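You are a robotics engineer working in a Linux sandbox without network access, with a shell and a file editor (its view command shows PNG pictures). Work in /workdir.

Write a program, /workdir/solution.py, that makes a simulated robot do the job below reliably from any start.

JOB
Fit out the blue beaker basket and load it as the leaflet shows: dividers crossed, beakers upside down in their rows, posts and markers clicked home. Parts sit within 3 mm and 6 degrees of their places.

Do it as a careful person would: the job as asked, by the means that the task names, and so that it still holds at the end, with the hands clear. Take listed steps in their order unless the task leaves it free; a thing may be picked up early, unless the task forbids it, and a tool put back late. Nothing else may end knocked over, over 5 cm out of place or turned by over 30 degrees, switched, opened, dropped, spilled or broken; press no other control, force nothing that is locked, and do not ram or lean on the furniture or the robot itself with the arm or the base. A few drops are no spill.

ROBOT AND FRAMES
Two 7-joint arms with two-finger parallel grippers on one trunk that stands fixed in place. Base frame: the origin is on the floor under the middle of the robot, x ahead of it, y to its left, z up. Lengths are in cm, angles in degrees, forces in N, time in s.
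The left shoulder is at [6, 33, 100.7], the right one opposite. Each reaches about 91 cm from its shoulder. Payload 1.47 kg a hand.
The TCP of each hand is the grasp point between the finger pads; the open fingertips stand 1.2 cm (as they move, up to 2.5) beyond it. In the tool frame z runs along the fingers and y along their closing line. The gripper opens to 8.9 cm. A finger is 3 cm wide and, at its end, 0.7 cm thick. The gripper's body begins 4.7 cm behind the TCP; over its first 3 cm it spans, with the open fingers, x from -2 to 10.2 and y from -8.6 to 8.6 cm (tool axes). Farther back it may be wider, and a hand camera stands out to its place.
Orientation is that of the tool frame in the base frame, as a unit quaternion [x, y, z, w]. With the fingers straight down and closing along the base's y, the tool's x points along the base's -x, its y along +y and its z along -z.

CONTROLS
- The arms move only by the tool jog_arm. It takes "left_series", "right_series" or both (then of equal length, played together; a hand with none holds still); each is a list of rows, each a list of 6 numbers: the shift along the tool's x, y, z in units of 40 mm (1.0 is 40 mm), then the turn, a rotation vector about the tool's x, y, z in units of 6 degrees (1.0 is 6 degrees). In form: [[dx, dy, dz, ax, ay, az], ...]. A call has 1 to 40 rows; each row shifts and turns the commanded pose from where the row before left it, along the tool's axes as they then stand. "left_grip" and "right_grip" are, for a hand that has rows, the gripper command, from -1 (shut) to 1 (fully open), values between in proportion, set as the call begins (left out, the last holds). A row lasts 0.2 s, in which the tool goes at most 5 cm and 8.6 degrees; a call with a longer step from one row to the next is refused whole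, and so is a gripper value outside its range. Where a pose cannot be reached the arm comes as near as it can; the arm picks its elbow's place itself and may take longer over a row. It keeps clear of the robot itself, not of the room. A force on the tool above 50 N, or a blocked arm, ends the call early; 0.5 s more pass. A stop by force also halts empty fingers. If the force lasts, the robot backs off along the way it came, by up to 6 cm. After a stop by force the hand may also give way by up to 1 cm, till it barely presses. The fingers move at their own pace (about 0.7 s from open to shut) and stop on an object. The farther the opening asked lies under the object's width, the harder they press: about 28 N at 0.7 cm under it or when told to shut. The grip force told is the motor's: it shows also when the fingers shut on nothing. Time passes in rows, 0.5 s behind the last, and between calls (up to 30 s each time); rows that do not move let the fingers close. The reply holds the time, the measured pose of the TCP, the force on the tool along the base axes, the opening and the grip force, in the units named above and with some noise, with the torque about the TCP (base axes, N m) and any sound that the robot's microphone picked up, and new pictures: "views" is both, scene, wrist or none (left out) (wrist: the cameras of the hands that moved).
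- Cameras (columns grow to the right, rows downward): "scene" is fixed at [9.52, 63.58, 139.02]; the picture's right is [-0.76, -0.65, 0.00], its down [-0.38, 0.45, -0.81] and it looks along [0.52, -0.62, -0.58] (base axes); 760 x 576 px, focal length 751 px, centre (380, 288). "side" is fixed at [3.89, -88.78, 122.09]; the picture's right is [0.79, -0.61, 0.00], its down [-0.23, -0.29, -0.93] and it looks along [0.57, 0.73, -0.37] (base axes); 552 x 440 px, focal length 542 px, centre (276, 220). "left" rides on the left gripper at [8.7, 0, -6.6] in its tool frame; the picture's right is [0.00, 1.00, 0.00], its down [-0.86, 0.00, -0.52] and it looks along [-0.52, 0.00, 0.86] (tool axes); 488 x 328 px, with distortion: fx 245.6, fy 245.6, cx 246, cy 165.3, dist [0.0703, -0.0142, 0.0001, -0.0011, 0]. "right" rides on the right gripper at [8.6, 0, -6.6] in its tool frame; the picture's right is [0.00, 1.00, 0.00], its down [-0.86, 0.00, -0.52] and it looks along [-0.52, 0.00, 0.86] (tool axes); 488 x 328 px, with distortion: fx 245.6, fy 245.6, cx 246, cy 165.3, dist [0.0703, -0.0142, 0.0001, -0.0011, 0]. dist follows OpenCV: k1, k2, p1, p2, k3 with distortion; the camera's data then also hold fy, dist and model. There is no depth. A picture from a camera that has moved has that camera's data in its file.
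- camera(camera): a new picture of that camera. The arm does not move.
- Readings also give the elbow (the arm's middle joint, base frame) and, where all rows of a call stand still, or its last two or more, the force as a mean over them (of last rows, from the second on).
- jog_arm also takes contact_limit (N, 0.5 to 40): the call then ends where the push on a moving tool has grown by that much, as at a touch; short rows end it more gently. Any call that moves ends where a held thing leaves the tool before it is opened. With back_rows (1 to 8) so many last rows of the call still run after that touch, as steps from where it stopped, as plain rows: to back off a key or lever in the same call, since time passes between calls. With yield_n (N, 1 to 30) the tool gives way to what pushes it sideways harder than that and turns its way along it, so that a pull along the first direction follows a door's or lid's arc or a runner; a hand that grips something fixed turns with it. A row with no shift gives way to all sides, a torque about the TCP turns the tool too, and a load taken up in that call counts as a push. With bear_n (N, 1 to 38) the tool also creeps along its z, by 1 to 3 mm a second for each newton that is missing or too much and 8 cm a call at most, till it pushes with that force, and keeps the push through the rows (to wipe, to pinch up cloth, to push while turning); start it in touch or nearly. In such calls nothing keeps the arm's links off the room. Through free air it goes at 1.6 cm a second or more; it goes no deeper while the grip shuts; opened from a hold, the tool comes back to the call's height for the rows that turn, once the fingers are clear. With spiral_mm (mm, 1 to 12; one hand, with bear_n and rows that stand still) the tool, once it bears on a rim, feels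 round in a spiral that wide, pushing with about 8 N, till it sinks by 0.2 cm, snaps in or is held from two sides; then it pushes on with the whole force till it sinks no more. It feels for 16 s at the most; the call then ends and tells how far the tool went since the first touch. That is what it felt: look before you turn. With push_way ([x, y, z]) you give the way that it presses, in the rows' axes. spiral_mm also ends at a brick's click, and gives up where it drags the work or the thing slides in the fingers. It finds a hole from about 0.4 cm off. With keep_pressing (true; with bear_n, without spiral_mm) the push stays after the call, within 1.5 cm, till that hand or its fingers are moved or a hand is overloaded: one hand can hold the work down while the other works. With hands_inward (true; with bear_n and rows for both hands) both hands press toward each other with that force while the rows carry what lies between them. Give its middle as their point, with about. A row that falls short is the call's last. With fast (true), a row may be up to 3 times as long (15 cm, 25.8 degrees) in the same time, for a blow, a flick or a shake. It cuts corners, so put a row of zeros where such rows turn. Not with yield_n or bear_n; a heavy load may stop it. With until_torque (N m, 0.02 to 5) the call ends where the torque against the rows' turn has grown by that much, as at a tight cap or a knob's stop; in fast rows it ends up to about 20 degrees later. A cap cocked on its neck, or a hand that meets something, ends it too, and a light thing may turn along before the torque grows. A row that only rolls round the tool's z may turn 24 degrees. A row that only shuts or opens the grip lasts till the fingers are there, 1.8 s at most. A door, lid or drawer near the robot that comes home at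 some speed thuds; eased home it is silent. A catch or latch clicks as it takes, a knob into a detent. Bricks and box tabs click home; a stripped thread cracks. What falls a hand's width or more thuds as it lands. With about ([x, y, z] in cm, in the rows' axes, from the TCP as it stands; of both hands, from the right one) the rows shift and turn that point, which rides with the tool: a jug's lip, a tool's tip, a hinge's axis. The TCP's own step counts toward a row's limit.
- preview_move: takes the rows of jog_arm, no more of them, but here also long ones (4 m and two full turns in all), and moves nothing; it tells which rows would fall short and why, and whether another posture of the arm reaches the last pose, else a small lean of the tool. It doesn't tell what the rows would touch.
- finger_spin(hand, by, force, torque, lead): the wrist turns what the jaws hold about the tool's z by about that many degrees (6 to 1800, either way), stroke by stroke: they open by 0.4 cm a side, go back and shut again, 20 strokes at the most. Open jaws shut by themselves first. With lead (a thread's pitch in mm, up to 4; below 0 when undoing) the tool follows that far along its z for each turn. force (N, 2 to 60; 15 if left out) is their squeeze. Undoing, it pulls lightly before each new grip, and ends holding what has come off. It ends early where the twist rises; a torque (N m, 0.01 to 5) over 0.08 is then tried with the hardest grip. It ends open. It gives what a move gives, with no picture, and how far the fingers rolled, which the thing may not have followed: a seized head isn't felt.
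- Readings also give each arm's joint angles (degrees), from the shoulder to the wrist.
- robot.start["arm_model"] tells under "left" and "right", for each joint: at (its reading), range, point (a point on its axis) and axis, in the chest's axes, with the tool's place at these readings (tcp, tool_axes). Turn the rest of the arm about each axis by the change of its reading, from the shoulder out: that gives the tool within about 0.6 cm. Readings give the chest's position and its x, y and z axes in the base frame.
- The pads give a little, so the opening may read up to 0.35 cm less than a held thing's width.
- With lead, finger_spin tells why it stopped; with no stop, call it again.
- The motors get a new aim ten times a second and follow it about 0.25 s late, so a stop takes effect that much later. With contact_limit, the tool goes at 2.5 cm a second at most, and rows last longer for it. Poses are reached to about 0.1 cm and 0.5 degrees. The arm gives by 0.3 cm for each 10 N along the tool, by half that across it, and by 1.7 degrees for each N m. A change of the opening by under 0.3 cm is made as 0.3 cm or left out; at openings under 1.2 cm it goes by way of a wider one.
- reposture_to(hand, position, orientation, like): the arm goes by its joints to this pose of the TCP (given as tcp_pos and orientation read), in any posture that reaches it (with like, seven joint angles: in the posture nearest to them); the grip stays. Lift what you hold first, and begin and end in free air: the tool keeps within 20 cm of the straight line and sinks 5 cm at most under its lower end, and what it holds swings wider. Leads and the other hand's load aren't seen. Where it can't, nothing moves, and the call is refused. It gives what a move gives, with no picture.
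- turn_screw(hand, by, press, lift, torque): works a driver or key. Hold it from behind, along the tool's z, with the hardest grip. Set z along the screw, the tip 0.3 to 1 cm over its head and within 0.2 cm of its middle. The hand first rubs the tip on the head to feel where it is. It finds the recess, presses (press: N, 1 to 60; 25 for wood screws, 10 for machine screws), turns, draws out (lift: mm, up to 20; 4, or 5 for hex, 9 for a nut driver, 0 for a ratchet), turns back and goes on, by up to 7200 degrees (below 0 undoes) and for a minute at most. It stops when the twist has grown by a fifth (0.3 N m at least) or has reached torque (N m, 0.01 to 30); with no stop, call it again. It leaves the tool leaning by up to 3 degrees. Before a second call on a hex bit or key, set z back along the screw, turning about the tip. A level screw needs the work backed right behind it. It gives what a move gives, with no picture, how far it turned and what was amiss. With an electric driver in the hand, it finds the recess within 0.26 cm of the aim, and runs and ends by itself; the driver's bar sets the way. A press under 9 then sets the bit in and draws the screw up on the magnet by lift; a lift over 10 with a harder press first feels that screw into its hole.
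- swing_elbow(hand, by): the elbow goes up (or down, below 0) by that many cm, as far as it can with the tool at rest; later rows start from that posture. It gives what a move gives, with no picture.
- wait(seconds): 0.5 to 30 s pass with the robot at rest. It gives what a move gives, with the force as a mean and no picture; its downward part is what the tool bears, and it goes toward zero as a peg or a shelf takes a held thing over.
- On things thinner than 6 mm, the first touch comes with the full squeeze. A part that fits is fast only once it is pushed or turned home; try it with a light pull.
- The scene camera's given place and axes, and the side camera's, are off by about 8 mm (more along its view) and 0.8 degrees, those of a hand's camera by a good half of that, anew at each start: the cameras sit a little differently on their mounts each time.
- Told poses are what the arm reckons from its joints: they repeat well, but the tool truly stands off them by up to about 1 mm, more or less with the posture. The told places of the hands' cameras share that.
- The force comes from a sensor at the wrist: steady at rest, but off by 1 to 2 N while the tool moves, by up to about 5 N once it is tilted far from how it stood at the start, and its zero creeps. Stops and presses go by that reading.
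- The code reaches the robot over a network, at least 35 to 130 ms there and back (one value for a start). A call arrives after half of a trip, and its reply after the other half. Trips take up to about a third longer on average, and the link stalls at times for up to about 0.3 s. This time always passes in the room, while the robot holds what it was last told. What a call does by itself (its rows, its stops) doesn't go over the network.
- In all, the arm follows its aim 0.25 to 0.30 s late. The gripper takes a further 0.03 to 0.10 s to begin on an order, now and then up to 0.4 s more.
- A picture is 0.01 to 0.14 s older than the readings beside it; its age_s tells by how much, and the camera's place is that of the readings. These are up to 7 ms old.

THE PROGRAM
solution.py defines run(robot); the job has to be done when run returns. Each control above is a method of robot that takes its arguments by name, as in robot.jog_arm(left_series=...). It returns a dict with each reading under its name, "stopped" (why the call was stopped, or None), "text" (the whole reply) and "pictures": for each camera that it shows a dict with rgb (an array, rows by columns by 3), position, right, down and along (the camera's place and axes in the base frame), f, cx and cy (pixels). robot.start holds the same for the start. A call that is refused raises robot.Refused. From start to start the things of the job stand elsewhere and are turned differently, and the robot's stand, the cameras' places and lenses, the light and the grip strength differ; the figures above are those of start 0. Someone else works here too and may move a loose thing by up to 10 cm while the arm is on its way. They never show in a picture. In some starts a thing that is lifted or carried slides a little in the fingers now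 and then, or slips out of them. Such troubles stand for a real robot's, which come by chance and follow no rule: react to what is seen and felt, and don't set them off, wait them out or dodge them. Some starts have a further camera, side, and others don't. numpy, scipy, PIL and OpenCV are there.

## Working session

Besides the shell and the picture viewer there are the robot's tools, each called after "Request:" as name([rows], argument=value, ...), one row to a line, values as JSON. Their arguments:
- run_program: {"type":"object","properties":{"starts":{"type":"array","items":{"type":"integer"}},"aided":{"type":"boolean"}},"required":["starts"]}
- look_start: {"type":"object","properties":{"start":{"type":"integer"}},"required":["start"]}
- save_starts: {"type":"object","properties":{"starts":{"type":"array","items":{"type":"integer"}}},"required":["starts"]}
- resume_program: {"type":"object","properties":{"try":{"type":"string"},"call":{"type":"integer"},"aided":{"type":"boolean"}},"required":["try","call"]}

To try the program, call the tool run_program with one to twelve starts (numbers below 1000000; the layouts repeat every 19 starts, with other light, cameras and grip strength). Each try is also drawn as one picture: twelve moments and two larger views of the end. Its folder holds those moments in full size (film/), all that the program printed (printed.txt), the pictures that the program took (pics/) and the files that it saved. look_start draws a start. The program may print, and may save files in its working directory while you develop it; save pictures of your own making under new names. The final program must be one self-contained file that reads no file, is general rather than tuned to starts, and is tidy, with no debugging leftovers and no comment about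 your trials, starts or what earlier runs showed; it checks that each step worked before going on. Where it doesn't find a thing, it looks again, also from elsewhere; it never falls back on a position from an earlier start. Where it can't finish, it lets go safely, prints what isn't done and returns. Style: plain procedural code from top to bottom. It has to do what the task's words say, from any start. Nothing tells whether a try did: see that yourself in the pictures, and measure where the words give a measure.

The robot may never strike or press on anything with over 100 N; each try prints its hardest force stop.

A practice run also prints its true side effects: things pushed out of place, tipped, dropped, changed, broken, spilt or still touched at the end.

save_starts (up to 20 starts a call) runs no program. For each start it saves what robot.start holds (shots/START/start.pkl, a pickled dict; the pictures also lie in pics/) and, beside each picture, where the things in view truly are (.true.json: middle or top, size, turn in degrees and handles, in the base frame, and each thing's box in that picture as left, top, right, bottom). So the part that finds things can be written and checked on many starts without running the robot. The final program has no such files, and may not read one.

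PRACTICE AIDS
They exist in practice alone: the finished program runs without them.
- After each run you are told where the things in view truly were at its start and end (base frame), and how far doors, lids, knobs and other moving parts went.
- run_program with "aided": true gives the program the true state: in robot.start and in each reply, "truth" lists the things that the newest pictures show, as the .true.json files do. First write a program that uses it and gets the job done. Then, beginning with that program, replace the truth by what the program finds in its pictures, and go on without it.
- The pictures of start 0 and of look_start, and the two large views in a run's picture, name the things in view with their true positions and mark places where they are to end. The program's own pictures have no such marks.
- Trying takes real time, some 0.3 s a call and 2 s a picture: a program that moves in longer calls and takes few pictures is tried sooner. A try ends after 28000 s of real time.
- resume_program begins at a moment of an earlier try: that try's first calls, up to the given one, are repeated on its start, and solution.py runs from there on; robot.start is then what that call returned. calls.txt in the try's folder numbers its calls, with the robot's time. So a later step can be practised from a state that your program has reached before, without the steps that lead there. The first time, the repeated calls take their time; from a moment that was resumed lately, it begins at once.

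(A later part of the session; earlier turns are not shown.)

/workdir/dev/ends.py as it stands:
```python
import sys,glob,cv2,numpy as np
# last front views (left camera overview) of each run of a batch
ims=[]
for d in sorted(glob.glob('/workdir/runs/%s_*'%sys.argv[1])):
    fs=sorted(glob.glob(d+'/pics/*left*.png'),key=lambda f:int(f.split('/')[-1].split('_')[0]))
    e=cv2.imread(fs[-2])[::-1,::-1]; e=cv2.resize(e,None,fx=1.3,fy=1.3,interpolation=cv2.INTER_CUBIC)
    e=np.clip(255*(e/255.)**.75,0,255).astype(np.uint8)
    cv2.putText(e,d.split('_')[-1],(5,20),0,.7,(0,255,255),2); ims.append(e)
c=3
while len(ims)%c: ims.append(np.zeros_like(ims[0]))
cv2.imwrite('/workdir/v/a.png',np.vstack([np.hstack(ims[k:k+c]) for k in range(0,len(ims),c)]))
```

View /workdir/v/s226.png

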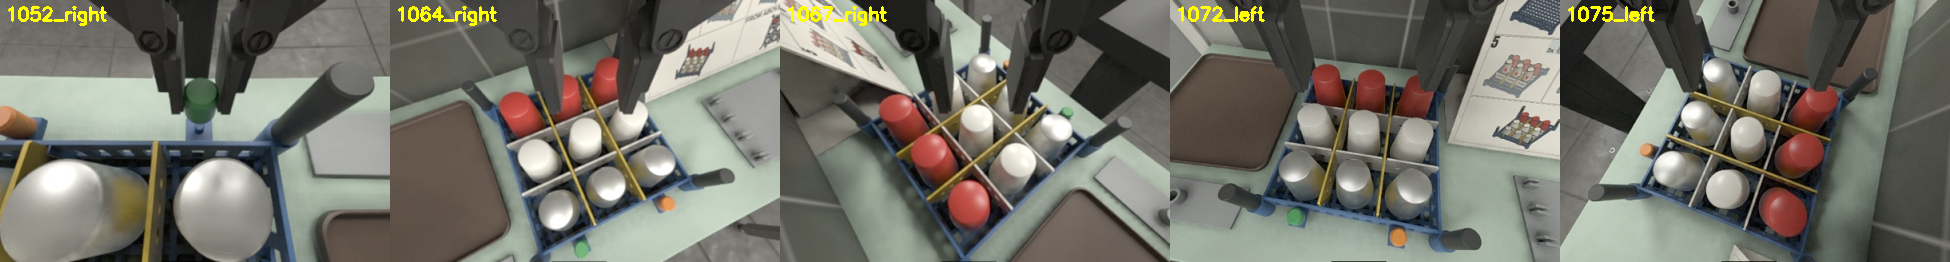

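Request:
run_program(starts=[228,229,230,231,232,233,234,235,236,237,372,391])

```text
start 228: the program ran to its end; ended at 1021 s after 625 calls; force stops 0; side effects: none; picture: runs/051_start228/film.png
truly, at the start (base frame, cm): beaker basket middle [61.8, -5.0, 76.2], turned -90.0 degrees; yellow divider middle [57.8, -38.5, 77.3], turned -85.0 degrees; white divider middle [53.9, -38.9, 77.3], turned -85.0 degrees; yellow divider middle [49.9, -39.2, 77.3], turned -85.0 degrees; white divider middle [45.9, -39.6, 77.3], turned -85.0 degrees; red beaker middle [66.9, 24.0, 79.2], turned 90.0 degrees; red beaker middle [57.7, 32.5, 79.2], turned 90.0 degrees; red beaker middle [76.0, 15.4, 79.2], turned 90.0 degrees; white beaker middle [57.6, 15.5, 78.7], turned 90.0 degrees; white beaker middle [76.1, 32.4, 78.7], turned 90.0 degrees; white beaker middle [66.9, 32.5, 78.7], turned 90.0 degrees; steel beaker middle [76.1, 23.9, 78.2], turned 90.0 degrees; steel beaker middle [66.8, 15.5, 78.2], turned 90.0 degrees; steel beaker middle [57.7, 24.0, 78.2], turned 90.0 degrees; stacking post middle [47.5, 35.2, 79.1], turned 85.0 degrees; stacking post middle [47.1, 31.0, 79.1], turned 85.0 degrees
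truly, at the end (base frame, cm): beaker basket middle [61.7, -4.5, 76.2], turned -89.0 degrees; yellow divider middle [62.0, -8.4, 77.2], turned 1.0 degrees; white divider middle [66.0, -4.4, 77.2], turned -90.0 degrees; yellow divider middle [62.0, -0.5, 77.2], turned 1.0 degrees; white divider middle [58.0, -4.5, 77.2], turned -89.0 degrees; red beaker middle [70.0, -4.4, 79.3], turned 70.0 degrees; red beaker middle [70.0, 3.7, 79.3], turned 62.0 degrees; red beaker middle [70.1, -12.4, 79.3], turned 70.0 degrees; white beaker middle [62.0, -12.6, 78.8], turned 70.0 degrees; white beaker middle [61.8, 3.5, 78.8], turned 60.0 degrees; white beaker middle [62.0, -4.5, 78.8], turned 61.0 degrees; steel beaker middle [53.8, 3.4, 78.3], turned 55.0 degrees; steel beaker middle [54.0, -12.6, 78.3], turned 64.0 degrees; steel beaker middle [54.0, -4.5, 78.3], turned 64.0 degrees; stacking post middle [75.0, 8.8, 80.5], turned 96.0 degrees; stacking post middle [48.7, 8.5, 80.5], turned 56.0 degrees
yellow divider: not where it was seen
The basket is fitted out and loaded.

start 229: the program ran to its end; ended at 1034 s after 622 calls; force stops 0; side effects: none; picture: runs/051_start229/film.png
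truly, at the start (base frame, cm): beaker basket middle [56.8, 0.0, 76.2], turned -90.0 degrees; yellow divider middle [52.8, -33.5, 77.3], turned -75.0 degrees; white divider middle [48.9, -34.5, 77.3], turned -75.0 degrees; yellow divider middle [45.1, -35.5, 77.3], turned -75.0 degrees; white divider middle [41.2, -36.6, 77.3], turned -75.0 degrees; red beaker middle [61.6, 28.9, 79.2], turned 88.0 degrees; red beaker middle [52.6, 37.6, 79.2], turned 88.0 degrees; red beaker middle [70.5, 20.1, 79.2], turned 88.0 degrees; white beaker middle [52.1, 20.6, 78.7], turned 88.0 degrees; white beaker middle [71.0, 37.1, 78.7], turned 88.0 degrees; white beaker middle [61.8, 37.4, 78.7], turned 88.0 degrees; steel beaker middle [70.8, 28.6, 78.2], turned 88.0 degrees; steel beaker middle [61.3, 20.4, 78.2], turned 88.0 degrees; steel beaker middle [52.4, 29.1, 78.2], turned 88.0 degrees; stacking post middle [42.7, 39.5, 79.1], turned 90.0 degrees; stacking post middle [42.7, 35.3, 79.1], turned 90.0 degrees
truly, at the end (base frame, cm): beaker basket middle [56.7, -0.1, 76.2], turned -90.0 degrees; yellow divider middle [57.0, -4.1, 77.2], turned 0.0 degrees; white divider middle [53.0, -0.1, 77.2], turned -90.0 degrees; yellow divider middle [57.0, 3.9, 77.2], turned 0.0 degrees; white divider middle [61.0, -0.1, 77.2], turned -90.0 degrees; red beaker middle [65.1, -0.1, 79.3], turned 58.0 degrees; red beaker middle [65.1, 8.1, 79.3], turned 58.0 degrees; red beaker middle [65.0, -8.1, 79.3], turned 69.0 degrees; white beaker middle [57.0, -8.1, 78.8], turned 69.0 degrees; white beaker middle [57.1, 8.0, 78.8], turned 59.0 degrees; white beaker middle [57.0, -0.1, 78.8], turned 48.0 degrees; steel beaker middle [48.9, 7.9, 78.3], turned 58.0 degrees; steel beaker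 middle [48.9, -8.1, 78.3], turned 57.0 degrees; steel beaker middle [48.9, -0.1, 78.3], turned 59.0 degrees; stacking post middle [43.9, 13.1, 80.5], turned 51.0 degrees; stacking post middle [43.8, -13.2, 80.5], turned 39.0 degrees
orange marker: the fingers didn't close on it alone
The basket is fitted out and loaded.

start 230: the program ran to its end; ended at 896 s after 535 calls; force stops 0; side effects: none; picture: runs/051_start230/film.png
truly, at the start (base frame, cm): beaker basket middle [56.8, 5.0, 76.2], turned -90.0 degrees; yellow divider middle [56.2, -31.9, 77.3], turned -90.0 degrees; white divider middle [52.2, -31.9, 77.3], turned -90.0 degrees; yellow divider middle [48.2, -31.9, 77.3], turned -90.0 degrees; white divider middle [44.2, -31.9, 77.3], turned -90.0 degrees; red beaker middle [62.6, 34.5, 79.2], turned 90.0 degrees; red beaker middle [53.4, 43.0, 79.2], turned 90.0 degrees; red beaker middle [71.8, 26.0, 79.2], turned 90.0 degrees; white beaker middle [53.4, 26.0, 78.7], turned 90.0 degrees; white beaker middle [71.8, 43.0, 78.7], turned 90.0 degrees; white beaker middle [62.6, 43.0, 78.7], turned 90.0 degrees; steel beaker middle [71.8, 34.5, 78.2], turned 90.0 degrees; steel beaker middle [62.6, 26.0, 78.2], turned 90.0 degrees; steel beaker middle [53.4, 34.5, 78.2], turned 90.0 degrees; stacking post middle [44.0, 45.0, 79.1], turned 91.0 degrees; stacking post middle [44.1, 40.8, 79.1], turned 91.0 degrees
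truly, at the end (base frame, cm): beaker basket middle [56.7, 5.5, 76.2], turned -90.0 degrees; yellow divider middle [57.0, 1.5, 77.2], turned 0.0 degrees; white divider middle [61.1, 5.5, 77.2], turned -90.0 degrees; yellow divider middle [57.1, 9.5, 77.2], turned 0.0 degrees; white divider middle [53.1, 5.5, 77.2], turned -90.0 degrees; red beaker middle [65.1, 5.4, 79.3], turned 60.0 degrees; red beaker middle [65.1, 13.6, 79.3], turned 60.0 degrees; red beaker middle [65.0, -2.5, 79.3], turned 60.0 degrees; white beaker middle [57.1, -2.6, 78.8], turned 60.0 degrees; white beaker middle [57.1, 13.6, 78.8], turned 60.0 degrees; white beaker middle [57.1, 5.6, 78.8], turned 49.0 degrees; steel beaker middle [49.1, 13.6, 78.3], turned 70.0 degrees; steel beaker middle [48.9, -2.5, 78.3], turned 59.0 degrees; steel beaker middle [49.0, 5.7, 78.3], turned 60.0 degrees; stacking post middle [70.1, -7.7, 80.5], turned 61.0 degrees; stacking post middle [44.0, 18.7, 80.5], turned 61.0 degrees
The basket is fitted out and loaded.

start 231: the program ran to its end; ended at 1275 s after 734 calls; force stops 0; side effects: none; picture: runs/051_start231/film.png
truly, at the start (base frame, cm): beaker basket middle [51.8, 5.0, 76.2], turned -90.0 degrees; yellow divider middle [47.3, -25.1, 77.3], turned -81.0 degrees; white divider middle [43.4, -25.7, 77.3], turned -81.0 degrees; yellow divider middle [39.4, -26.3, 77.3], turned -81.0 degrees; white divider middle [35.5, -27.0, 77.3], turned -81.0 degrees; red beaker middle [57.6, 34.5, 79.2], turned 90.0 degrees; red beaker middle [48.4, 43.0, 79.2], turned 90.0 degrees; red beaker middle [66.8, 26.0, 79.2], turned 90.0 degrees; white beaker middle [48.4, 26.0, 78.7], turned 90.0 degrees; white beaker middle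 [66.8, 43.0, 78.7], turned 90.0 degrees; white beaker middle [57.6, 43.0, 78.7], turned 90.0 degrees; steel beaker middle [66.8, 34.5, 78.2], turned 90.0 degrees; steel beaker middle [57.6, 26.0, 78.2], turned 90.0 degrees; steel beaker middle [48.4, 34.5, 78.2], turned 90.0 degrees; stacking post middle [39.0, 44.6, 79.1], turned 87.0 degrees; stacking post middle [38.8, 40.4, 79.1], turned 87.0 degrees
truly, at the end (base frame, cm): beaker basket middle [51.6, 5.3, 76.2], turned -90.0 degrees; yellow divider middle [51.9, 1.4, 77.2], turned 0.0 degrees; white divider middle [55.9, 5.4, 77.2], turned -90.0 degrees; yellow divider middle [51.9, 9.3, 77.2], turned 0.0 degrees; white divider middle [47.9, 5.3, 77.2], turned -90.0 degrees; red beaker middle [60.0, -2.6, 79.3], turned 51.0 degrees; red beaker middle [59.8, 5.3, 79.3], turned 52.0 degrees; red beaker middle [59.9, 13.5, 79.3], turned 80.0 degrees; white beaker middle [52.0, -2.7, 78.8], turned 61.0 degrees; white beaker middle [51.7, 13.4, 78.8], turned 60.0 degrees; white beaker middle [51.8, 5.3, 78.8], turned 53.0 degrees; steel beaker middle [43.8, 13.3, 78.3], turned 57.0 degrees; steel beaker middle [43.8, -2.8, 78.3], turned 51.0 degrees; steel beaker middle [43.9, 5.3, 78.3], turned 51.0 degrees; stacking post middle [65.1, -7.7, 80.5], turned 57.0 degrees; stacking post middle [38.6, 18.4, 80.5], turned 48.0 degrees
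white divider: lost
yellow divider: lost
red beaker: the fingers didn't close on it alone
steel beaker: lost
The basket is fitted out and loaded.

start 232: the program ran to its end; ended at 2278 s after 1203 calls; force stops 0; side effects: none; picture: runs/051_start232/film.png
truly, at the start (base frame, cm): beaker basket middle [51.8, 5.0, 76.2], turned -90.0 degrees; yellow divider middle [47.1, -26.9, 77.3], turned -89.0 degrees; white divider middle [43.1, -26.9, 77.3], turned -89.0 degrees; yellow divider middle [39.1, -27.0, 77.3], turned -89.0 degrees; white divider middle [35.1, -27.0, 77.3], turned -89.0 degrees; red beaker middle [57.1, 34.2, 79.2], turned 92.0 degrees; red beaker middle [47.5, 42.3, 79.2], turned 92.0 degrees; red beaker middle [66.6, 26.1, 79.2], turned 92.0 degrees; white beaker middle [48.3, 25.3, 78.7], turned 92.0 degrees; white beaker middle [65.9, 43.1, 78.7], turned 92.0 degrees; white beaker middle [56.7, 42.7, 78.7], turned 92.0 degrees; steel beaker middle [66.3, 34.6, 78.2], turned 92.0 degrees; steel beaker middle [57.4, 25.7, 78.2], turned 92.0 degrees; steel beaker middle [47.9, 33.8, 78.2], turned 92.0 degrees; stacking post middle [37.7, 44.5, 79.1], turned 90.0 degrees; stacking post middle [37.7, 40.3, 79.1], turned 90.0 degrees
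truly, at the end (base frame, cm): beaker basket middle [51.7, 5.3, 76.2], turned -90.0 degrees; yellow divider middle [52.1, 9.4, 77.2], turned 0.0 degrees; white divider middle [46.1, -23.7, 76.2], turned -89.0 degrees; yellow divider middle [52.1, 1.3, 77.2], turned 0.0 degrees; white divider middle [56.1, 5.3, 77.2], turned -90.0 degrees; red beaker middle [60.1, -2.9, 79.3], turned 53.0 degrees; red beaker middle [60.2, 5.2, 79.3], turned 52.0 degrees; red beaker middle [60.3, 13.4, 79.3], turned 82.0 degrees; white beaker middle [52.1, -2.7, 78.8], turned 63.0 degrees; white beaker middle [52.1, 13.5, 78.8], turned 61.0 degrees; white beaker middle [52.1, 5.3, 78.8], turned 52.0 degrees; steel beaker middle [44.1, 13.5, 78.3], turned 62.0 degrees; steel beaker middle [44.0, -2.7, 78.3], turned 53.0 degrees; steel beaker middle [43.9, 5.5, 78.3], turned 53.0 degrees; stacking post middle [38.9, 18.5, 80.5], turned 50.0 degrees; stacking post middle [38.8, -7.8, 80.5], turned 29.0 degrees
white divider: lost
white divider: the fingers met something
white divider: the fingers met something
white divider: the fingers met something
white divider: the fingers met something
white divider: the fingers met something
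white divider: the fingers met something
white divider: the fingers met something
white divider: the fingers met something
white divider: the fingers met something
white divider: the fingers met something
yellow divider: the fingers met something
yellow divider: the fingers met something
yellow divider: the fingers met something
yellow divider: the fingers met something
yellow divider: the fingers met something
Not done: white divider

start 233: the program ran to its end; ended at 1040 s after 630 calls; force stops 0; side effects: none; picture: runs/051_start233/film.png
truly, at the start (base frame, cm): beaker basket middle [55.3, -9.6, 76.2], turned -89.0 degrees; yellow divider middle [53.7, -44.1, 77.3], turned -75.0 degrees; white divider middle [49.8, -45.1, 77.3], turned -75.0 degrees; yellow divider middle [46.0, -46.1, 77.3], turned -75.0 degrees; white divider middle [42.1, -47.1, 77.3], turned -75.0 degrees; red beaker middle [62.7, 19.4, 79.2], turned 90.0 degrees; red beaker middle [53.5, 27.8, 79.2], turned 90.0 degrees; red beaker middle [72.0, 10.9, 79.2], turned 90.0 degrees; white beaker middle [53.6, 10.8, 78.7], turned 90.0 degrees; white beaker middle [71.9, 27.9, 78.7], turned 90.0 degrees; white beaker middle [62.7, 27.9, 78.7], turned 90.0 degrees; steel beaker middle [71.9, 19.4, 78.2], turned 90.0 degrees; steel beaker middle [62.8, 10.9, 78.2], turned 90.0 degrees; steel beaker middle [53.5, 19.3, 78.2], turned 90.0 degrees; stacking post middle [43.4, 29.5, 79.1], turned 88.0 degrees; stacking post middle [43.3, 25.3, 79.1], turned 88.0 degrees
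truly, at the end (base frame, cm): beaker basket middle [54.9, -10.0, 76.2], turned -88.0 degrees; yellow divider middle [55.3, -14.0, 77.2], turned 2.0 degrees; white divider middle [59.2, -9.9, 77.2], turned -88.0 degrees; yellow divider middle [55.2, -6.1, 77.2], turned 2.0 degrees; white divider middle [51.2, -10.1, 77.2], turned -88.0 degrees; red beaker middle [63.5, -17.8, 79.3], turned 63.0 degrees; red beaker middle [63.0, -1.8, 79.3], turned 63.0 degrees; red beaker middle [63.3, -9.8, 79.3], turned 73.0 degrees; white beaker middle [55.4, -18.1, 78.8], turned 62.0 degrees; white beaker middle [55.0, -2.0, 78.8], turned 62.0 degrees; white beaker middle [55.2, -10.0, 78.8], turned 53.0 degrees; steel beaker middle [46.9, -2.1, 78.3], turned 72.0 degrees; steel beaker middle [47.4, -18.4, 78.3], turned 62.0 degrees; steel beaker middle [47.2, -10.3, 78.3], turned 63.0 degrees; stacking post middle [41.7, 2.7, 80.5], turned 50.0 degrees; stacking post middle [42.4, -23.5, 80.5], turned 40.0 degrees
orange marker: the fingers didn't close on it alone
The basket is fitted out and loaded.

start 234: the program ran to its end; ended at 892 s after 554 calls; force stops 0; side effects: none; picture: runs/051_start234/film.png
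truly, at the start (base frame, cm): beaker basket middle [53.0, 0.9, 76.2], turned -90.0 degrees; yellow divider middle [50.2, -36.7, 77.3], turned -86.0 degrees; white divider middle [46.2, -37.0, 77.3], turned -86.0 degrees; yellow divider middle [42.2, -37.3, 77.3], turned -86.0 degrees; white divider middle [38.2, -37.7, 77.3], turned -86.0 degrees; red beaker middle [57.6, 29.5, 79.2], turned 90.0 degrees; red beaker middle [48.4, 38.0, 79.2], turned 90.0 degrees; red beaker middle [66.8, 21.0, 79.2], turned 90.0 degrees; white beaker middle [48.4, 21.0, 78.7], turned 90.0 degrees; white beaker middle [66.8, 38.0, 78.7], turned 90.0 degrees; white beaker middle [57.6, 38.0, 78.7], turned 90.0 degrees; steel beaker middle [66.8, 29.5, 78.2], turned 90.0 degrees; steel beaker middle [57.6, 21.0, 78.2], turned 90.0 degrees; steel beaker middle [48.4, 29.5, 78.2], turned 90.0 degrees; stacking post middle [38.4, 40.6, 79.1], turned 85.0 degrees; stacking post middle [38.0, 36.4, 79.1], turned 85.0 degrees
truly, at the end (base frame, cm): beaker basket middle [52.5, 0.7, 76.2], turned -90.0 degrees; yellow divider middle [52.8, -3.2, 77.2], turned 1.0 degrees; white divider middle [56.8, 0.8, 77.2], turned -90.0 degrees; yellow divider middle [52.8, 4.7, 77.2], turned 0.0 degrees; white divider middle [48.8, 0.7, 77.2], turned -90.0 degrees; red beaker middle [60.9, -7.2, 79.3], turned 60.0 degrees; red beaker middle [60.8, 0.9, 79.3], turned 50.0 degrees; red beaker middle [60.8, 9.0, 79.3], turned 80.0 degrees; white beaker middle [52.9, -7.3, 78.8], turned 61.0 degrees; white beaker middle [52.8, 8.8, 78.8], turned 61.0 degrees; white beaker middle [52.8, 0.8, 78.8], turned 50.0 degrees; steel beaker middle [44.8, 8.7, 78.3], turned 71.0 degrees; steel beaker middle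 [44.8, 0.6, 78.3], turned 52.0 degrees; steel beaker middle [44.9, -7.4, 78.3], turned 51.0 degrees; stacking post middle [66.1, -12.3, 80.5], turned 65.0 degrees; stacking post middle [39.6, 13.8, 80.5], turned 46.0 degrees
steel beaker: the fingers didn't close on it alone
The basket is fitted out and loaded.

start 235: the program ran to its end; ended at 1042 s after 645 calls; force stops 0; side effects: none; picture: runs/051_start235/film.png
truly, at the start (base frame, cm): beaker basket middle [61.8, 5.0, 76.2], turned -90.0 degrees; yellow divider middle [59.0, -31.0, 77.3], turned -89.0 degrees; white divider middle [55.0, -31.1, 77.3], turned -89.0 degrees; yellow divider middle [51.0, -31.2, 77.3], turned -89.0 degrees; white divider middle [47.0, -31.3, 77.3], turned -89.0 degrees; red beaker middle [68.4, 34.9, 79.2], turned 91.0 degrees; red beaker middle [59.1, 43.3, 79.2], turned 91.0 degrees; red beaker middle [77.6, 26.5, 79.2], turned 91.0 degrees; white beaker middle [59.2, 26.3, 78.7], turned 91.0 degrees; white beaker middle [77.5, 43.5, 78.7], turned 91.0 degrees; white beaker middle [68.3, 43.4, 78.7], turned 91.0 degrees; steel beaker middle [77.6, 35.0, 78.2], turned 91.0 degrees; steel beaker middle [68.4, 26.4, 78.2], turned 91.0 degrees; steel beaker middle [59.2, 34.8, 78.2], turned 91.0 degrees; stacking post middle [48.8, 43.6, 79.1], turned 89.0 degrees; stacking post middle [48.8, 39.4, 79.1], turned 89.0 degrees
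truly, at the end (base frame, cm): beaker basket middle [62.2, 5.1, 76.2], turned -90.0 degrees; yellow divider middle [62.5, 1.1, 77.2], turned 0.0 degrees; white divider middle [58.5, 5.1, 77.2], turned -90.0 degrees; yellow divider middle [62.5, 9.1, 77.2], turned 0.0 degrees; white divider middle [66.5, 5.1, 77.2], turned -90.0 degrees; red beaker middle [70.5, 5.0, 79.3], turned 62.0 degrees; red beaker middle [70.6, 13.0, 79.3], turned 61.0 degrees; red beaker middle [70.4, -3.0, 79.3], turned 71.0 degrees; white beaker middle [62.6, -3.0, 78.8], turned 61.0 degrees; white beaker middle [62.4, 13.2, 78.8], turned 70.0 degrees; white beaker middle [62.5, 5.1, 78.8], turned 51.0 degrees; steel beaker middle [54.5, 13.3, 78.3], turned 71.0 degrees; steel beaker middle [54.4, -2.8, 78.3], turned 61.0 degrees; steel beaker middle [54.4, 5.1, 78.3], turned 60.0 degrees; stacking post middle [75.6, -8.1, 80.5], turned -118.0 degrees; stacking post middle [49.4, 18.3, 80.5], turned 58.0 degrees
post: lost
The basket is fitted out and loaded.

start 236: the program ran to its end; ended at 809 s after 522 calls; force stops 0; side effects: none; picture: runs/051_start236/film.png
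truly, at the start (base frame, cm): beaker basket middle [51.8, 5.0, 76.2], turned -90.0 degrees; yellow divider middle [49.0, -23.7, 77.3], turned -88.0 degrees; white divider middle [45.0, -23.9, 77.3], turned -88.0 degrees; yellow divider middle [41.0, -24.0, 77.3], turned -88.0 degrees; white divider middle [37.0, -24.1, 77.3], turned -88.0 degrees; red beaker middle [57.8, 34.4, 79.2], turned 90.0 degrees; red beaker middle [48.6, 42.9, 79.2], turned 90.0 degrees; red beaker middle [67.0, 25.9, 79.2], turned 90.0 degrees; white beaker middle [48.6, 25.9, 78.7], turned 90.0 degrees; white beaker middle [67.0, 42.9, 78.7], turned 90.0 degrees; white beaker middle [57.8, 42.9, 78.7], turned 90.0 degrees; steel beaker middle [67.0, 34.4, 78.2], turned 90.0 degrees; steel beaker middle [57.8, 25.9, 78.2], turned 90.0 degrees; steel beaker middle [48.6, 34.4, 78.2], turned 90.0 degrees; stacking post middle [37.7, 44.9, 79.1], turned 88.0 degrees; stacking post middle [37.5, 40.7, 79.1], turned 88.0 degrees
truly, at the end (base frame, cm): beaker basket middle [51.9, 5.5, 76.2], turned -90.0 degrees; yellow divider middle [52.2, 1.6, 77.2], turned 0.0 degrees; white divider middle [56.2, 5.5, 77.2], turned -90.0 degrees; yellow divider middle [52.1, 9.5, 77.2], turned 0.0 degrees; white divider middle [48.2, 5.5, 77.2], turned -90.0 degrees; red beaker middle [60.2, -2.6, 79.3], turned 60.0 degrees; red beaker middle [60.3, 5.6, 79.3], turned 49.0 degrees; red beaker middle [60.2, 13.6, 79.3], turned 80.0 degrees; white beaker middle [52.2, -2.5, 78.8], turned 60.0 degrees; white beaker middle [52.1, 13.6, 78.8], turned 60.0 degrees; white beaker middle [52.2, 5.6, 78.8], turned 50.0 degrees; steel beaker middle [44.0, 13.4, 78.3], turned 70.0 degrees; steel beaker middle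 [44.2, -2.6, 78.3], turned 49.0 degrees; steel beaker middle [44.2, 5.6, 78.3], turned 54.0 degrees; stacking post middle [39.0, 18.6, 80.5], turned 47.0 degrees; stacking post middle [39.1, -7.7, 80.5], turned 27.0 degrees
The basket is fitted out and loaded.

start 237: the program ran to its end; ended at 1011 s after 603 calls; force stops 0; side effects: none; picture: runs/051_start237/film.png
truly, at the start (base frame, cm): beaker basket middle [51.8, 10.0, 76.2], turned -90.0 degrees; yellow divider middle [48.0, -23.9, 77.3], turned -105.0 degrees; white divider middle [44.1, -22.9, 77.3], turned -105.0 degrees; yellow divider middle [40.3, -21.9, 77.3], turned -105.0 degrees; white divider middle [36.4, -20.8, 77.3], turned -105.0 degrees; red beaker middle [57.6, 39.5, 79.2], turned 90.0 degrees; red beaker middle [48.4, 48.0, 79.2], turned 90.0 degrees; red beaker middle [66.8, 31.0, 79.2], turned 90.0 degrees; white beaker middle [48.4, 31.0, 78.7], turned 90.0 degrees; white beaker middle [66.8, 48.0, 78.7], turned 90.0 degrees; white beaker middle [57.6, 48.0, 78.7], turned 90.0 degrees; steel beaker middle [66.8, 39.5, 78.2], turned 90.0 degrees; steel beaker middle [57.6, 31.0, 78.2], turned 90.0 degrees; steel beaker middle [48.4, 39.5, 78.2], turned 90.0 degrees; stacking post middle [37.7, 49.5, 79.1], turned 90.0 degrees; stacking post middle [37.7, 45.3, 79.1], turned 90.0 degrees
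truly, at the end (base frame, cm): beaker basket middle [51.9, 10.5, 76.2], turned -90.0 degrees; yellow divider middle [52.2, 6.5, 77.2], turned 0.0 degrees; white divider middle [48.3, 10.5, 77.2], turned -90.0 degrees; yellow divider middle [52.3, 14.5, 77.2], turned 0.0 degrees; white divider middle [56.3, 10.5, 77.2], turned -90.0 degrees; red beaker middle [60.2, 2.5, 79.3], turned 51.0 degrees; red beaker middle [60.3, 10.6, 79.3], turned 50.0 degrees; red beaker middle [60.3, 18.6, 79.3], turned 83.0 degrees; white beaker middle [52.2, 2.4, 78.8], turned 60.0 degrees; white beaker middle [52.2, 18.5, 78.8], turned 60.0 degrees; white beaker middle [52.2, 10.5, 78.8], turned 49.0 degrees; steel beaker middle [44.2, 18.6, 78.3], turned 70.0 degrees; steel beaker middle [44.2, 2.4, 78.3], turned 49.0 degrees; steel beaker middle [44.2, 10.5, 78.3], turned 54.0 degrees; stacking post middle [39.1, 23.6, 80.5], turned 49.0 degrees; stacking post middle [39.1, -2.7, 80.5], turned 20.0 degrees
green marker: laid down
The basket is fitted out and loaded.

start 372: the program ran to its end; ended at 1117 s after 640 calls; force stops 0; side effects: none; picture: runs/051_start372/film.png
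truly, at the start (base frame, cm): beaker basket middle [66.8, 0.0, 76.2], turned -90.0 degrees; yellow divider middle [63.4, -37.9, 77.3], turned -98.0 degrees; white divider middle [59.4, -37.3, 77.3], turned -98.0 degrees; yellow divider middle [55.5, -36.7, 77.3], turned -98.0 degrees; white divider middle [51.5, -36.2, 77.3], turned -98.0 degrees; red beaker middle [73.1, 28.5, 79.2], turned 90.0 degrees; red beaker middle [64.0, 37.1, 79.2], turned 90.0 degrees; red beaker middle [82.3, 20.0, 79.2], turned 90.0 degrees; white beaker middle [63.9, 20.1, 78.7], turned 90.0 degrees; white beaker middle [82.4, 37.0, 78.7], turned 90.0 degrees; white beaker middle [73.2, 37.0, 78.7], turned 90.0 degrees; steel beaker middle [82.3, 28.5, 78.2], turned 90.0 degrees; steel beaker middle [73.1, 20.0, 78.2], turned 90.0 degrees; steel beaker middle [63.9, 28.6, 78.2], turned 90.0 degrees; stacking post middle [52.7, 39.5, 79.1], turned 90.0 degrees; stacking post middle [52.7, 35.3, 79.1], turned 90.0 degrees
truly, at the end (base frame, cm): beaker basket middle [66.7, 0.2, 76.2], turned -90.0 degrees; yellow divider middle [66.9, -3.8, 77.2], turned 0.0 degrees; white divider middle [71.0, 0.2, 77.2], turned -90.0 degrees; yellow divider middle [67.0, 4.2, 77.2], turned 180.0 degrees; white divider middle [63.0, 0.2, 77.2], turned -90.0 degrees; red beaker middle [75.2, -7.8, 79.3], turned 60.0 degrees; red beaker middle [75.0, 0.1, 79.3], turned 60.0 degrees; red beaker middle [74.9, 8.2, 79.3], turned 80.0 degrees; white beaker middle [66.9, -7.9, 78.8], turned 69.0 degrees; white beaker middle [67.0, 8.3, 78.8], turned 70.0 degrees; white beaker middle [67.0, 0.1, 78.8], turned 60.0 degrees; steel beaker middle [58.9, 8.3, 78.3], turned 70.0 degrees; steel beaker middle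 [59.0, -7.9, 78.3], turned 61.0 degrees; steel beaker middle [58.9, 0.2, 78.3], turned 60.0 degrees; stacking post middle [53.8, 13.3, 80.5], turned 60.0 degrees; stacking post middle [53.8, -13.0, 80.5], turned 43.0 degrees
yellow divider: lost
The basket is fitted out and loaded.

start 391: the program ran to its end; ended at 1125 s after 654 calls; force stops 0; side effects: none; picture: runs/051_start391/film.png
truly, at the start (base frame, cm): beaker basket middle [66.8, 0.0, 76.2], turned -90.0 degrees; yellow divider middle [63.4, -37.9, 77.3], turned -98.0 degrees; white divider middle [59.4, -37.3, 77.3], turned -98.0 degrees; yellow divider middle [55.5, -36.7, 77.3], turned -98.0 degrees; white divider middle [51.5, -36.2, 77.3], turned -98.0 degrees; red beaker middle [73.1, 28.5, 79.2], turned 90.0 degrees; red beaker middle [64.0, 37.1, 79.2], turned 90.0 degrees; red beaker middle [82.3, 20.0, 79.2], turned 90.0 degrees; white beaker middle [63.9, 20.1, 78.7], turned 90.0 degrees; white beaker middle [82.4, 37.0, 78.7], turned 90.0 degrees; white beaker middle [73.2, 37.0, 78.7], turned 90.0 degrees; steel beaker middle [82.3, 28.5, 78.2], turned 90.0 degrees; steel beaker middle [73.1, 20.0, 78.2], turned 90.0 degrees; steel beaker middle [63.9, 28.6, 78.2], turned 90.0 degrees; stacking post middle [52.7, 39.5, 79.1], turned 90.0 degrees; stacking post middle [52.7, 35.3, 79.1], turned 90.0 degrees
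truly, at the end (base frame, cm): beaker basket middle [66.6, 0.2, 76.2], turned -89.0 degrees; yellow divider middle [67.0, -3.8, 77.2], turned 1.0 degrees; white divider middle [71.0, 0.3, 77.2], turned -89.0 degrees; yellow divider middle [66.9, 4.3, 77.2], turned 1.0 degrees; white divider middle [62.9, 0.2, 77.2], turned -89.0 degrees; red beaker middle [75.1, 0.2, 79.3], turned 81.0 degrees; red beaker middle [75.2, -7.7, 79.3], turned 61.0 degrees; red beaker middle [74.9, 8.4, 79.3], turned 81.0 degrees; white beaker middle [67.2, -7.8, 78.8], turned 71.0 degrees; white beaker middle [66.8, 8.3, 78.8], turned 70.0 degrees; white beaker middle [66.9, 0.1, 78.8], turned 61.0 degrees; steel beaker middle [58.8, 8.1, 78.3], turned 121.0 degrees; steel beaker middle [59.0, -7.9, 78.3], turned 61.0 degrees; steel beaker middle [59.0, 0.2, 78.3], turned 65.0 degrees; stacking post middle [53.6, 13.2, 80.5], turned 61.0 degrees; stacking post middle [54.0, -13.1, 80.5], turned 41.0 degrees
red beaker: lost
steel beaker: lost
The basket is fitted out and loaded.
```

```bash
cd /workdir && cmp solution.py old/solution_final6.py && echo same && python dev/ends.py 051; ls v/a.png; ls -d */051* 2>/dev/null | head -20; head -c 1200 /tmp/b50.txt; sed -n 1,60p dev/strip.py
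```

```text
same
v/a.png
runs/051_start228
runs/051_start229
runs/051_start230
runs/051_start231
runs/051_start232
runs/051_start233
runs/051_start234
runs/051_start235
runs/051_start236
runs/051_start237
runs/051_start372
runs/051_start391
296|67.2 0.2 -90.5|Y 67.5 -3.8 0 W 71.6 0.2 -90 Y 67.6 4.2 0 W 63.6 0.3 -90|75.8 0.3 75.7 8.3 75.7 -7.9 67.6 -7.9 67.6 8.2 67.6 0.2 59.5 8.4 59.5 -7.9 59.5 0.3|80.8 13.3 54.5 13.5
315|66.7 0.6 -90|Y 67.0 -3.4 0 W 71.0 0.6 -90 Y 67.0 4.6 0 W 63.0 0.6 -90|75.1 -7.5 75.1 0.6 75.2 8.7 67.1 -7.4 67.0 8.6 67.1 0.5 58.9 8.6 59.0 -7.5 58.9 0.7|80.2 13.8 53.9 13.8
334|65.9 0.2 -90|Y 66.3 -3.9 0 W 70.3 0.2 -89 Y 66.2 4.2 0 W 62.3 0.1 -90|74.3 -7.7 74.2 0.2 74.1 8.2 66.3 -7.9 66.1 8.3 66.1 0.2 58.0 8.2 58.3 -7.9 58.2 0.2|53.0 13.2 53.2 -13.1
353|66.5 0.7 -91|Y 66.8 -3.2 -1 W 70.8 0.7 -91 Y 66.9 4.7 -1 W 62.9 0.8 -91|74.8 -7.4 74.9 0.6 75.0 8.7 66.8 -7.3 66.8 8.8 66.9 0.7 58.9 8.8 58.6 -7.2 58.8 0.9|80.1 13.7 53.8 14.0
219|61.2 10.1 -90|Y 61.6 6.1 0 W 65.6 10.1 -90 Y 61.6 14.1 0 W 57.6 10.1 -90|69.5 2.1 69.6 10.0 69.6 18.1 61.5 18.0 61.5 10.1 61.6 2.1 53.6 18.0 53.5 2.1 53.6 10.1|74.7 -3.1 48.5 23.3
221|61.5 -4.4 -90|Y 61.8 -8.4 0 W 65.8 -4.4 -90 Y 61.9 -0.4 0 W 57.8 -4.4 -90|69.9 -12.4 69.8 -4.4 69.9 3.6 61.8 -12.5 61.9 3.5 61.8 -4.4 53.8 3.6 53.7 -12.4 53.7 -4.3|48.7 8.7 48.7 -17.6
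222|51.7 10.5 -90|Y 51.9 6.5 0 W 48.0 10.5 -90 Y 51.9 14.5 0 W 56.0 10.5 -90|60.1 2.4 60.0 10.5 59.9 18.6 52.0 import sys,glob,cv2,numpy as np,os
d=glob.glob('/workdir/runs/%s'%sys.argv[1])[0]; a,b=int(sys.argv[2]),int(sys.argv[3]); out=sys.argv[4]
fs=sorted(glob.glob(d+'/pics/*.png'),key=lambda f:int(f.split('/')[-1].split('_')[0])); print(len(fs))
ims=[]
for f in fs[a:(b or None)]:
    e=cv2.imread(f)
    if e.shape[:2]!=(328,488): continue
    e=np.clip(255*(e[::-1,::-1]/255.)**.7,0,255).astype(np.uint8)
    e=cv2.resize(e,(390,262),interpolation=cv2.INTER_AREA)
    cv2.putText(e,os.path.basename(f)[:-4],(5,20),0,.6,(0,255,255),2); ims.append(e)
c=5
while len(ims)%c: ims.append(np.zeros_like(ims[0]))
cv2.imwrite('/workdir/v/'+out,np.vstack([np.hstack(ims[k:k+c]) for k in range(0,len(ims),c)]))
```

View /workdir/v/a.png

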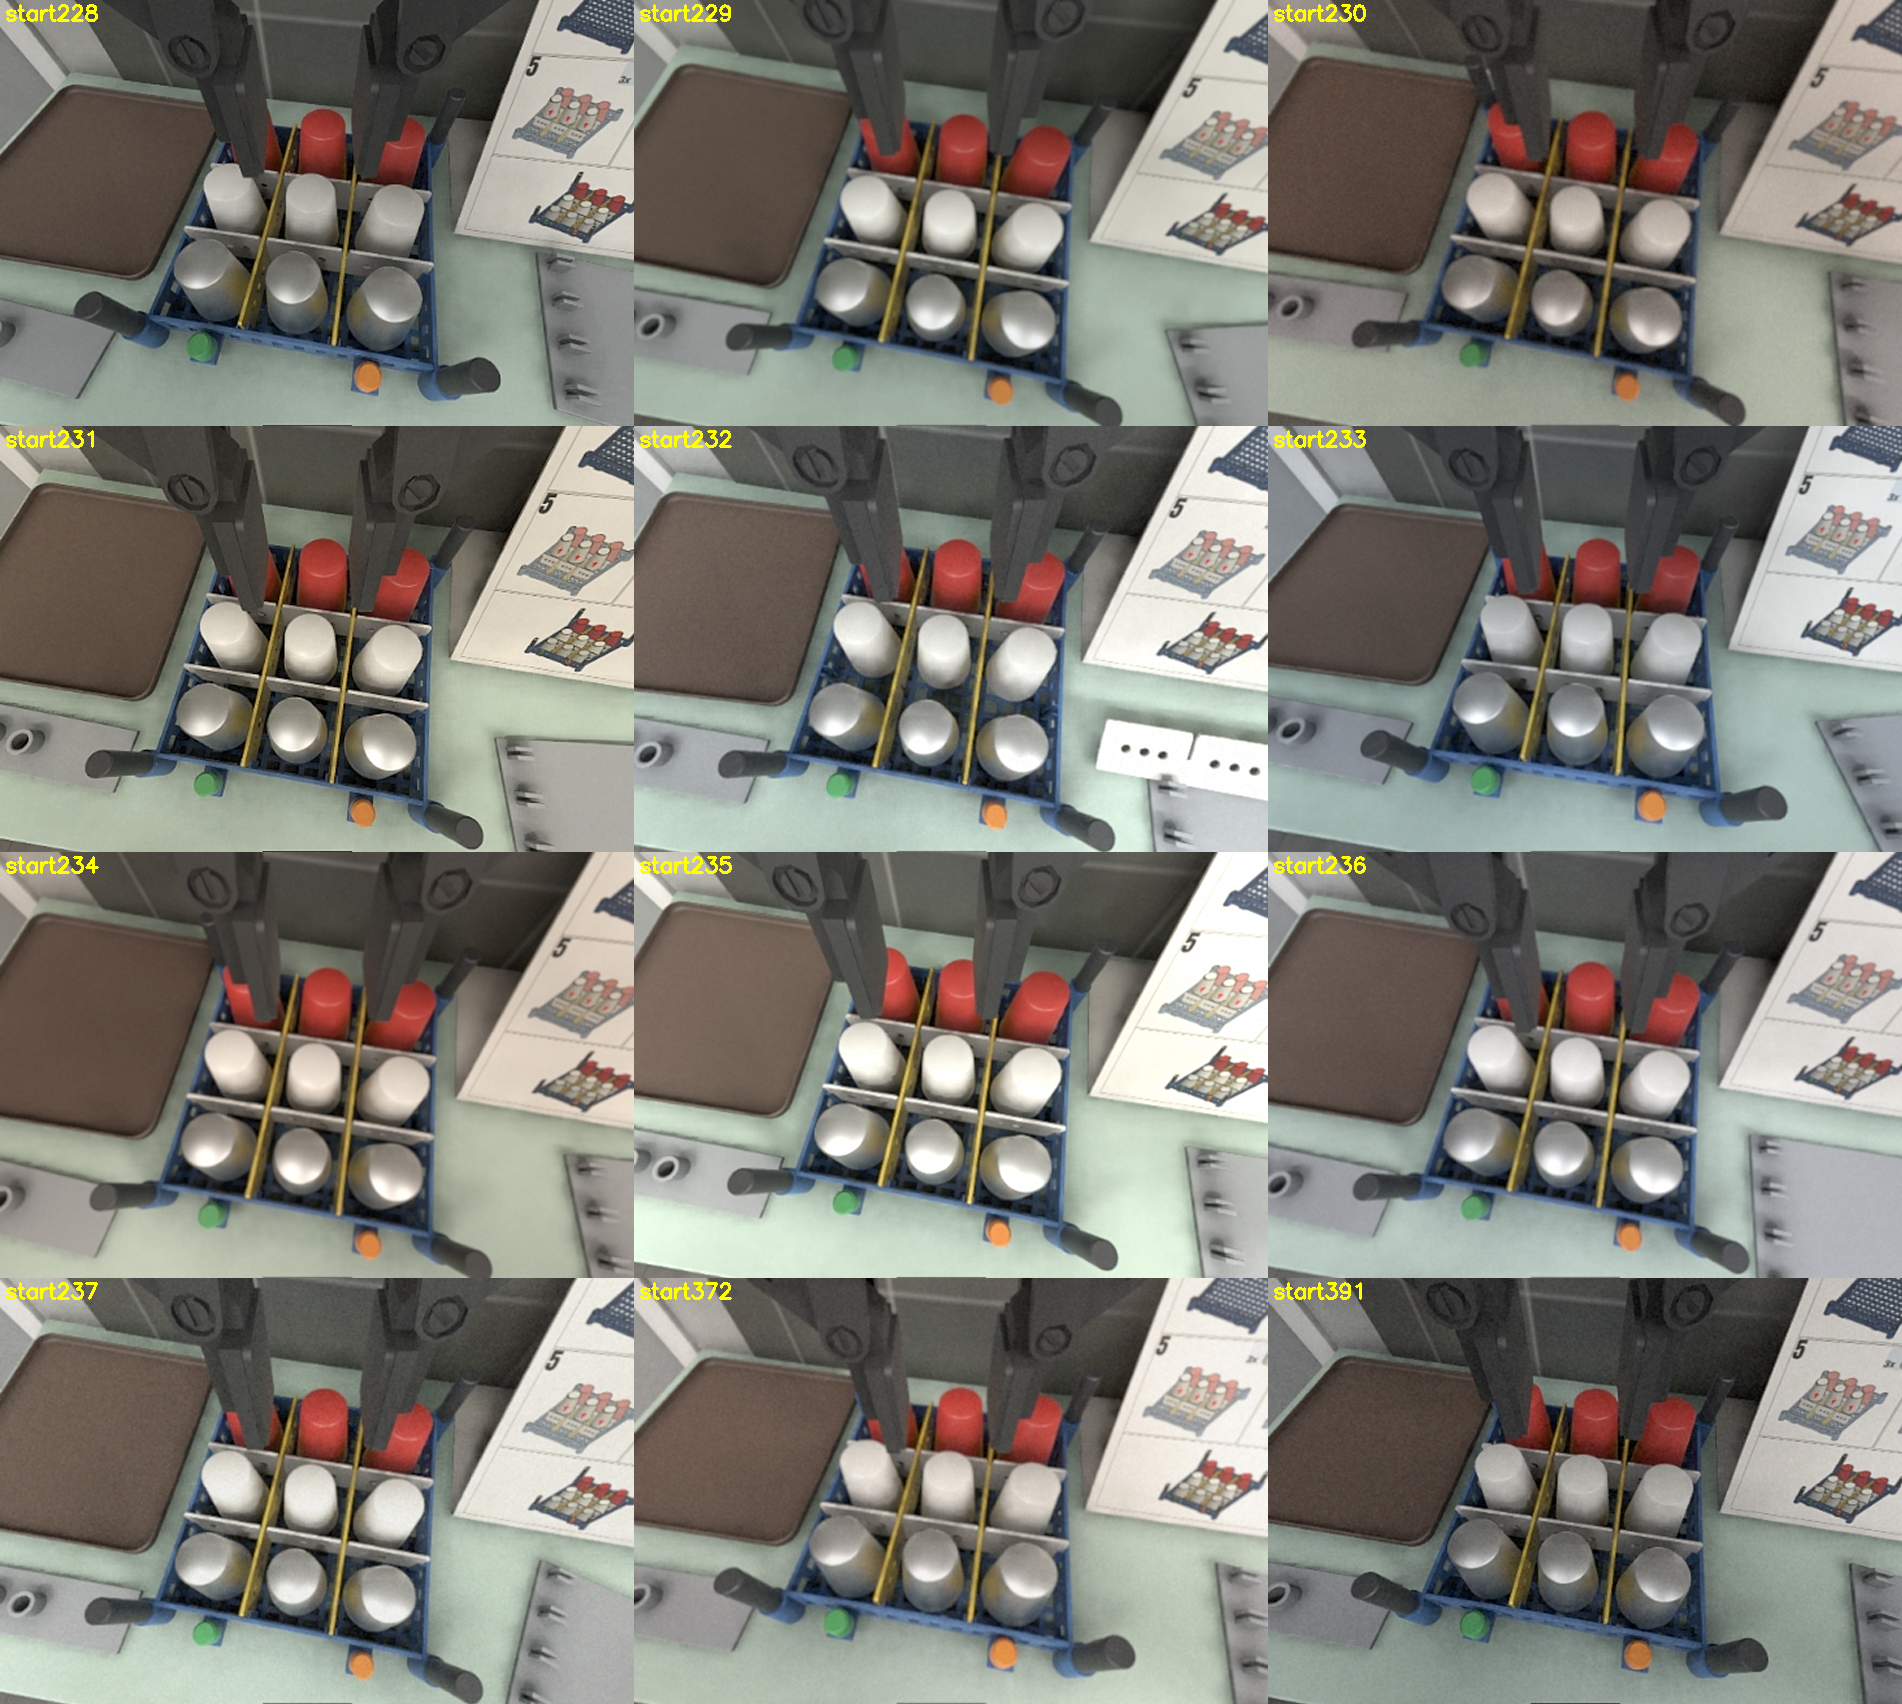

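```bash
cd /workdir && ls runs/051_start232 && cat runs/051_start232/printed.txt | head -80; ls runs/051_start232/pics/*.png | wc -l; cat dev/chk.py
```

```text
calls.txt
film
film.png
pics
printed.txt
solution.py
white divider: lost
white divider: the fingers met something
white divider: the fingers met something
white divider: the fingers met something
white divider: the fingers met something
white divider: the fingers met something
white divider: the fingers met something
white divider: the fingers met something
white divider: the fingers met something
white divider: the fingers met something
white divider: the fingers met something
yellow divider: the fingers met something
yellow divider: the fingers met something
yellow divider: the fingers met something
yellow divider: the fingers met something
yellow divider: the fingers met something
Not done: white divider
220
import sys, re, numpy as np
from scipy.optimize import least_squares
# each line: start | basket x y yaw | 4 dividers (Y/W x y yaw) | 9 beakers (r,w,s) x y | posts x y
def rot(a): a=np.radians(a); return np.array([[np.cos(a),-np.sin(a)],[np.sin(a),np.cos(a)]])
for line in open(sys.argv[1]):
    if not line.strip(): continue
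    s,b,d,k,p=[x.split() for x in line.split('|')]
    b=np.array(b,float); k=np.array(k,float).reshape(9,2); p=np.array(p,float).reshape(-1,2)
    D=[(d[i],np.array(d[i+1:i+3],float),float(d[i+3])) for i in range(0,16,4)]
    x0=np.r_[b[:2]+rot(b[2]+90)@[.35,0],b[2]+90]
    loc=lambda x,q:(q-x[:2])@rot(x[2])
    pairs=[(np.array([-.35,0]),b[:2],1)]+[(np.sign(loc(x0,q))*13.15,q,1) for q in p]
    goal=lambda c,q:np.array([0,4*np.sign(q[1])]) if c=='Y' else np.array([4*np.sign(q[0]),0])
    pairs+=[(goal(c,loc(x0,q)),q,.5) for c,q,_ in D]
    x=least_squares(lambda x:np.concatenate([w*(loc(x,q)-a) for a,q,w in pairs]+[[(x[2]-x0[2])*.1]]),x0).x
    K=loc(x,k); rows=np.repeat([8.05,0,-8.05],3); cols=np.round(K[:,1]/8.05)
    assert all(sorted(cols[i:i+3])==[-1,0,1] for i in (0,3,6))
    ek=np.linalg.norm(K-np.c_[rows,cols*8.05],axis=1)
    ed=[np.linalg.norm(loc(x,q)-goal(c,loc(x,q))) for c,q,_ in D]
    ea=[abs((a-x[2]-(0 if c=='Y' else 90)+90)%180-90) for c,q,a in D]
    ep=[np.linalg.norm(loc(x,q)-np.sign(loc(x,q))*13.15) for q in p]
    print(s[0],'beakers max %.1f mm, dividers %.1f mm %.1f deg, posts %.1f mm'%(10*ek.max(),10*max(ed),max(ea),10*max(ep)))
```

```bash
cd /workdir && python dev/strip.py 051_start232 8 43 s232.png; cat runs/051_start232/printed.txt | tail -5; for s in 228 229 230 231 233 234 235 236 237 372 391; do echo "== $s: $(tail -1 runs/051_start$s/printed.txt)"; done
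```

```text
220
yellow divider: the fingers met something
yellow divider: the fingers met something
yellow divider: the fingers met something
yellow divider: the fingers met something
Not done: white divider
== 228: The basket is fitted out and loaded.
== 229: The basket is fitted out and loaded.
== 230: The basket is fitted out and loaded.
== 231: The basket is fitted out and loaded.
== 233: The basket is fitted out and loaded.
== 234: The basket is fitted out and loaded.
== 235: The basket is fitted out and loaded.
== 236: The basket is fitted out and loaded.
== 237: The basket is fitted out and loaded.
== 372: The basket is fitted out and loaded.
== 391: The basket is fitted out and loaded.
```

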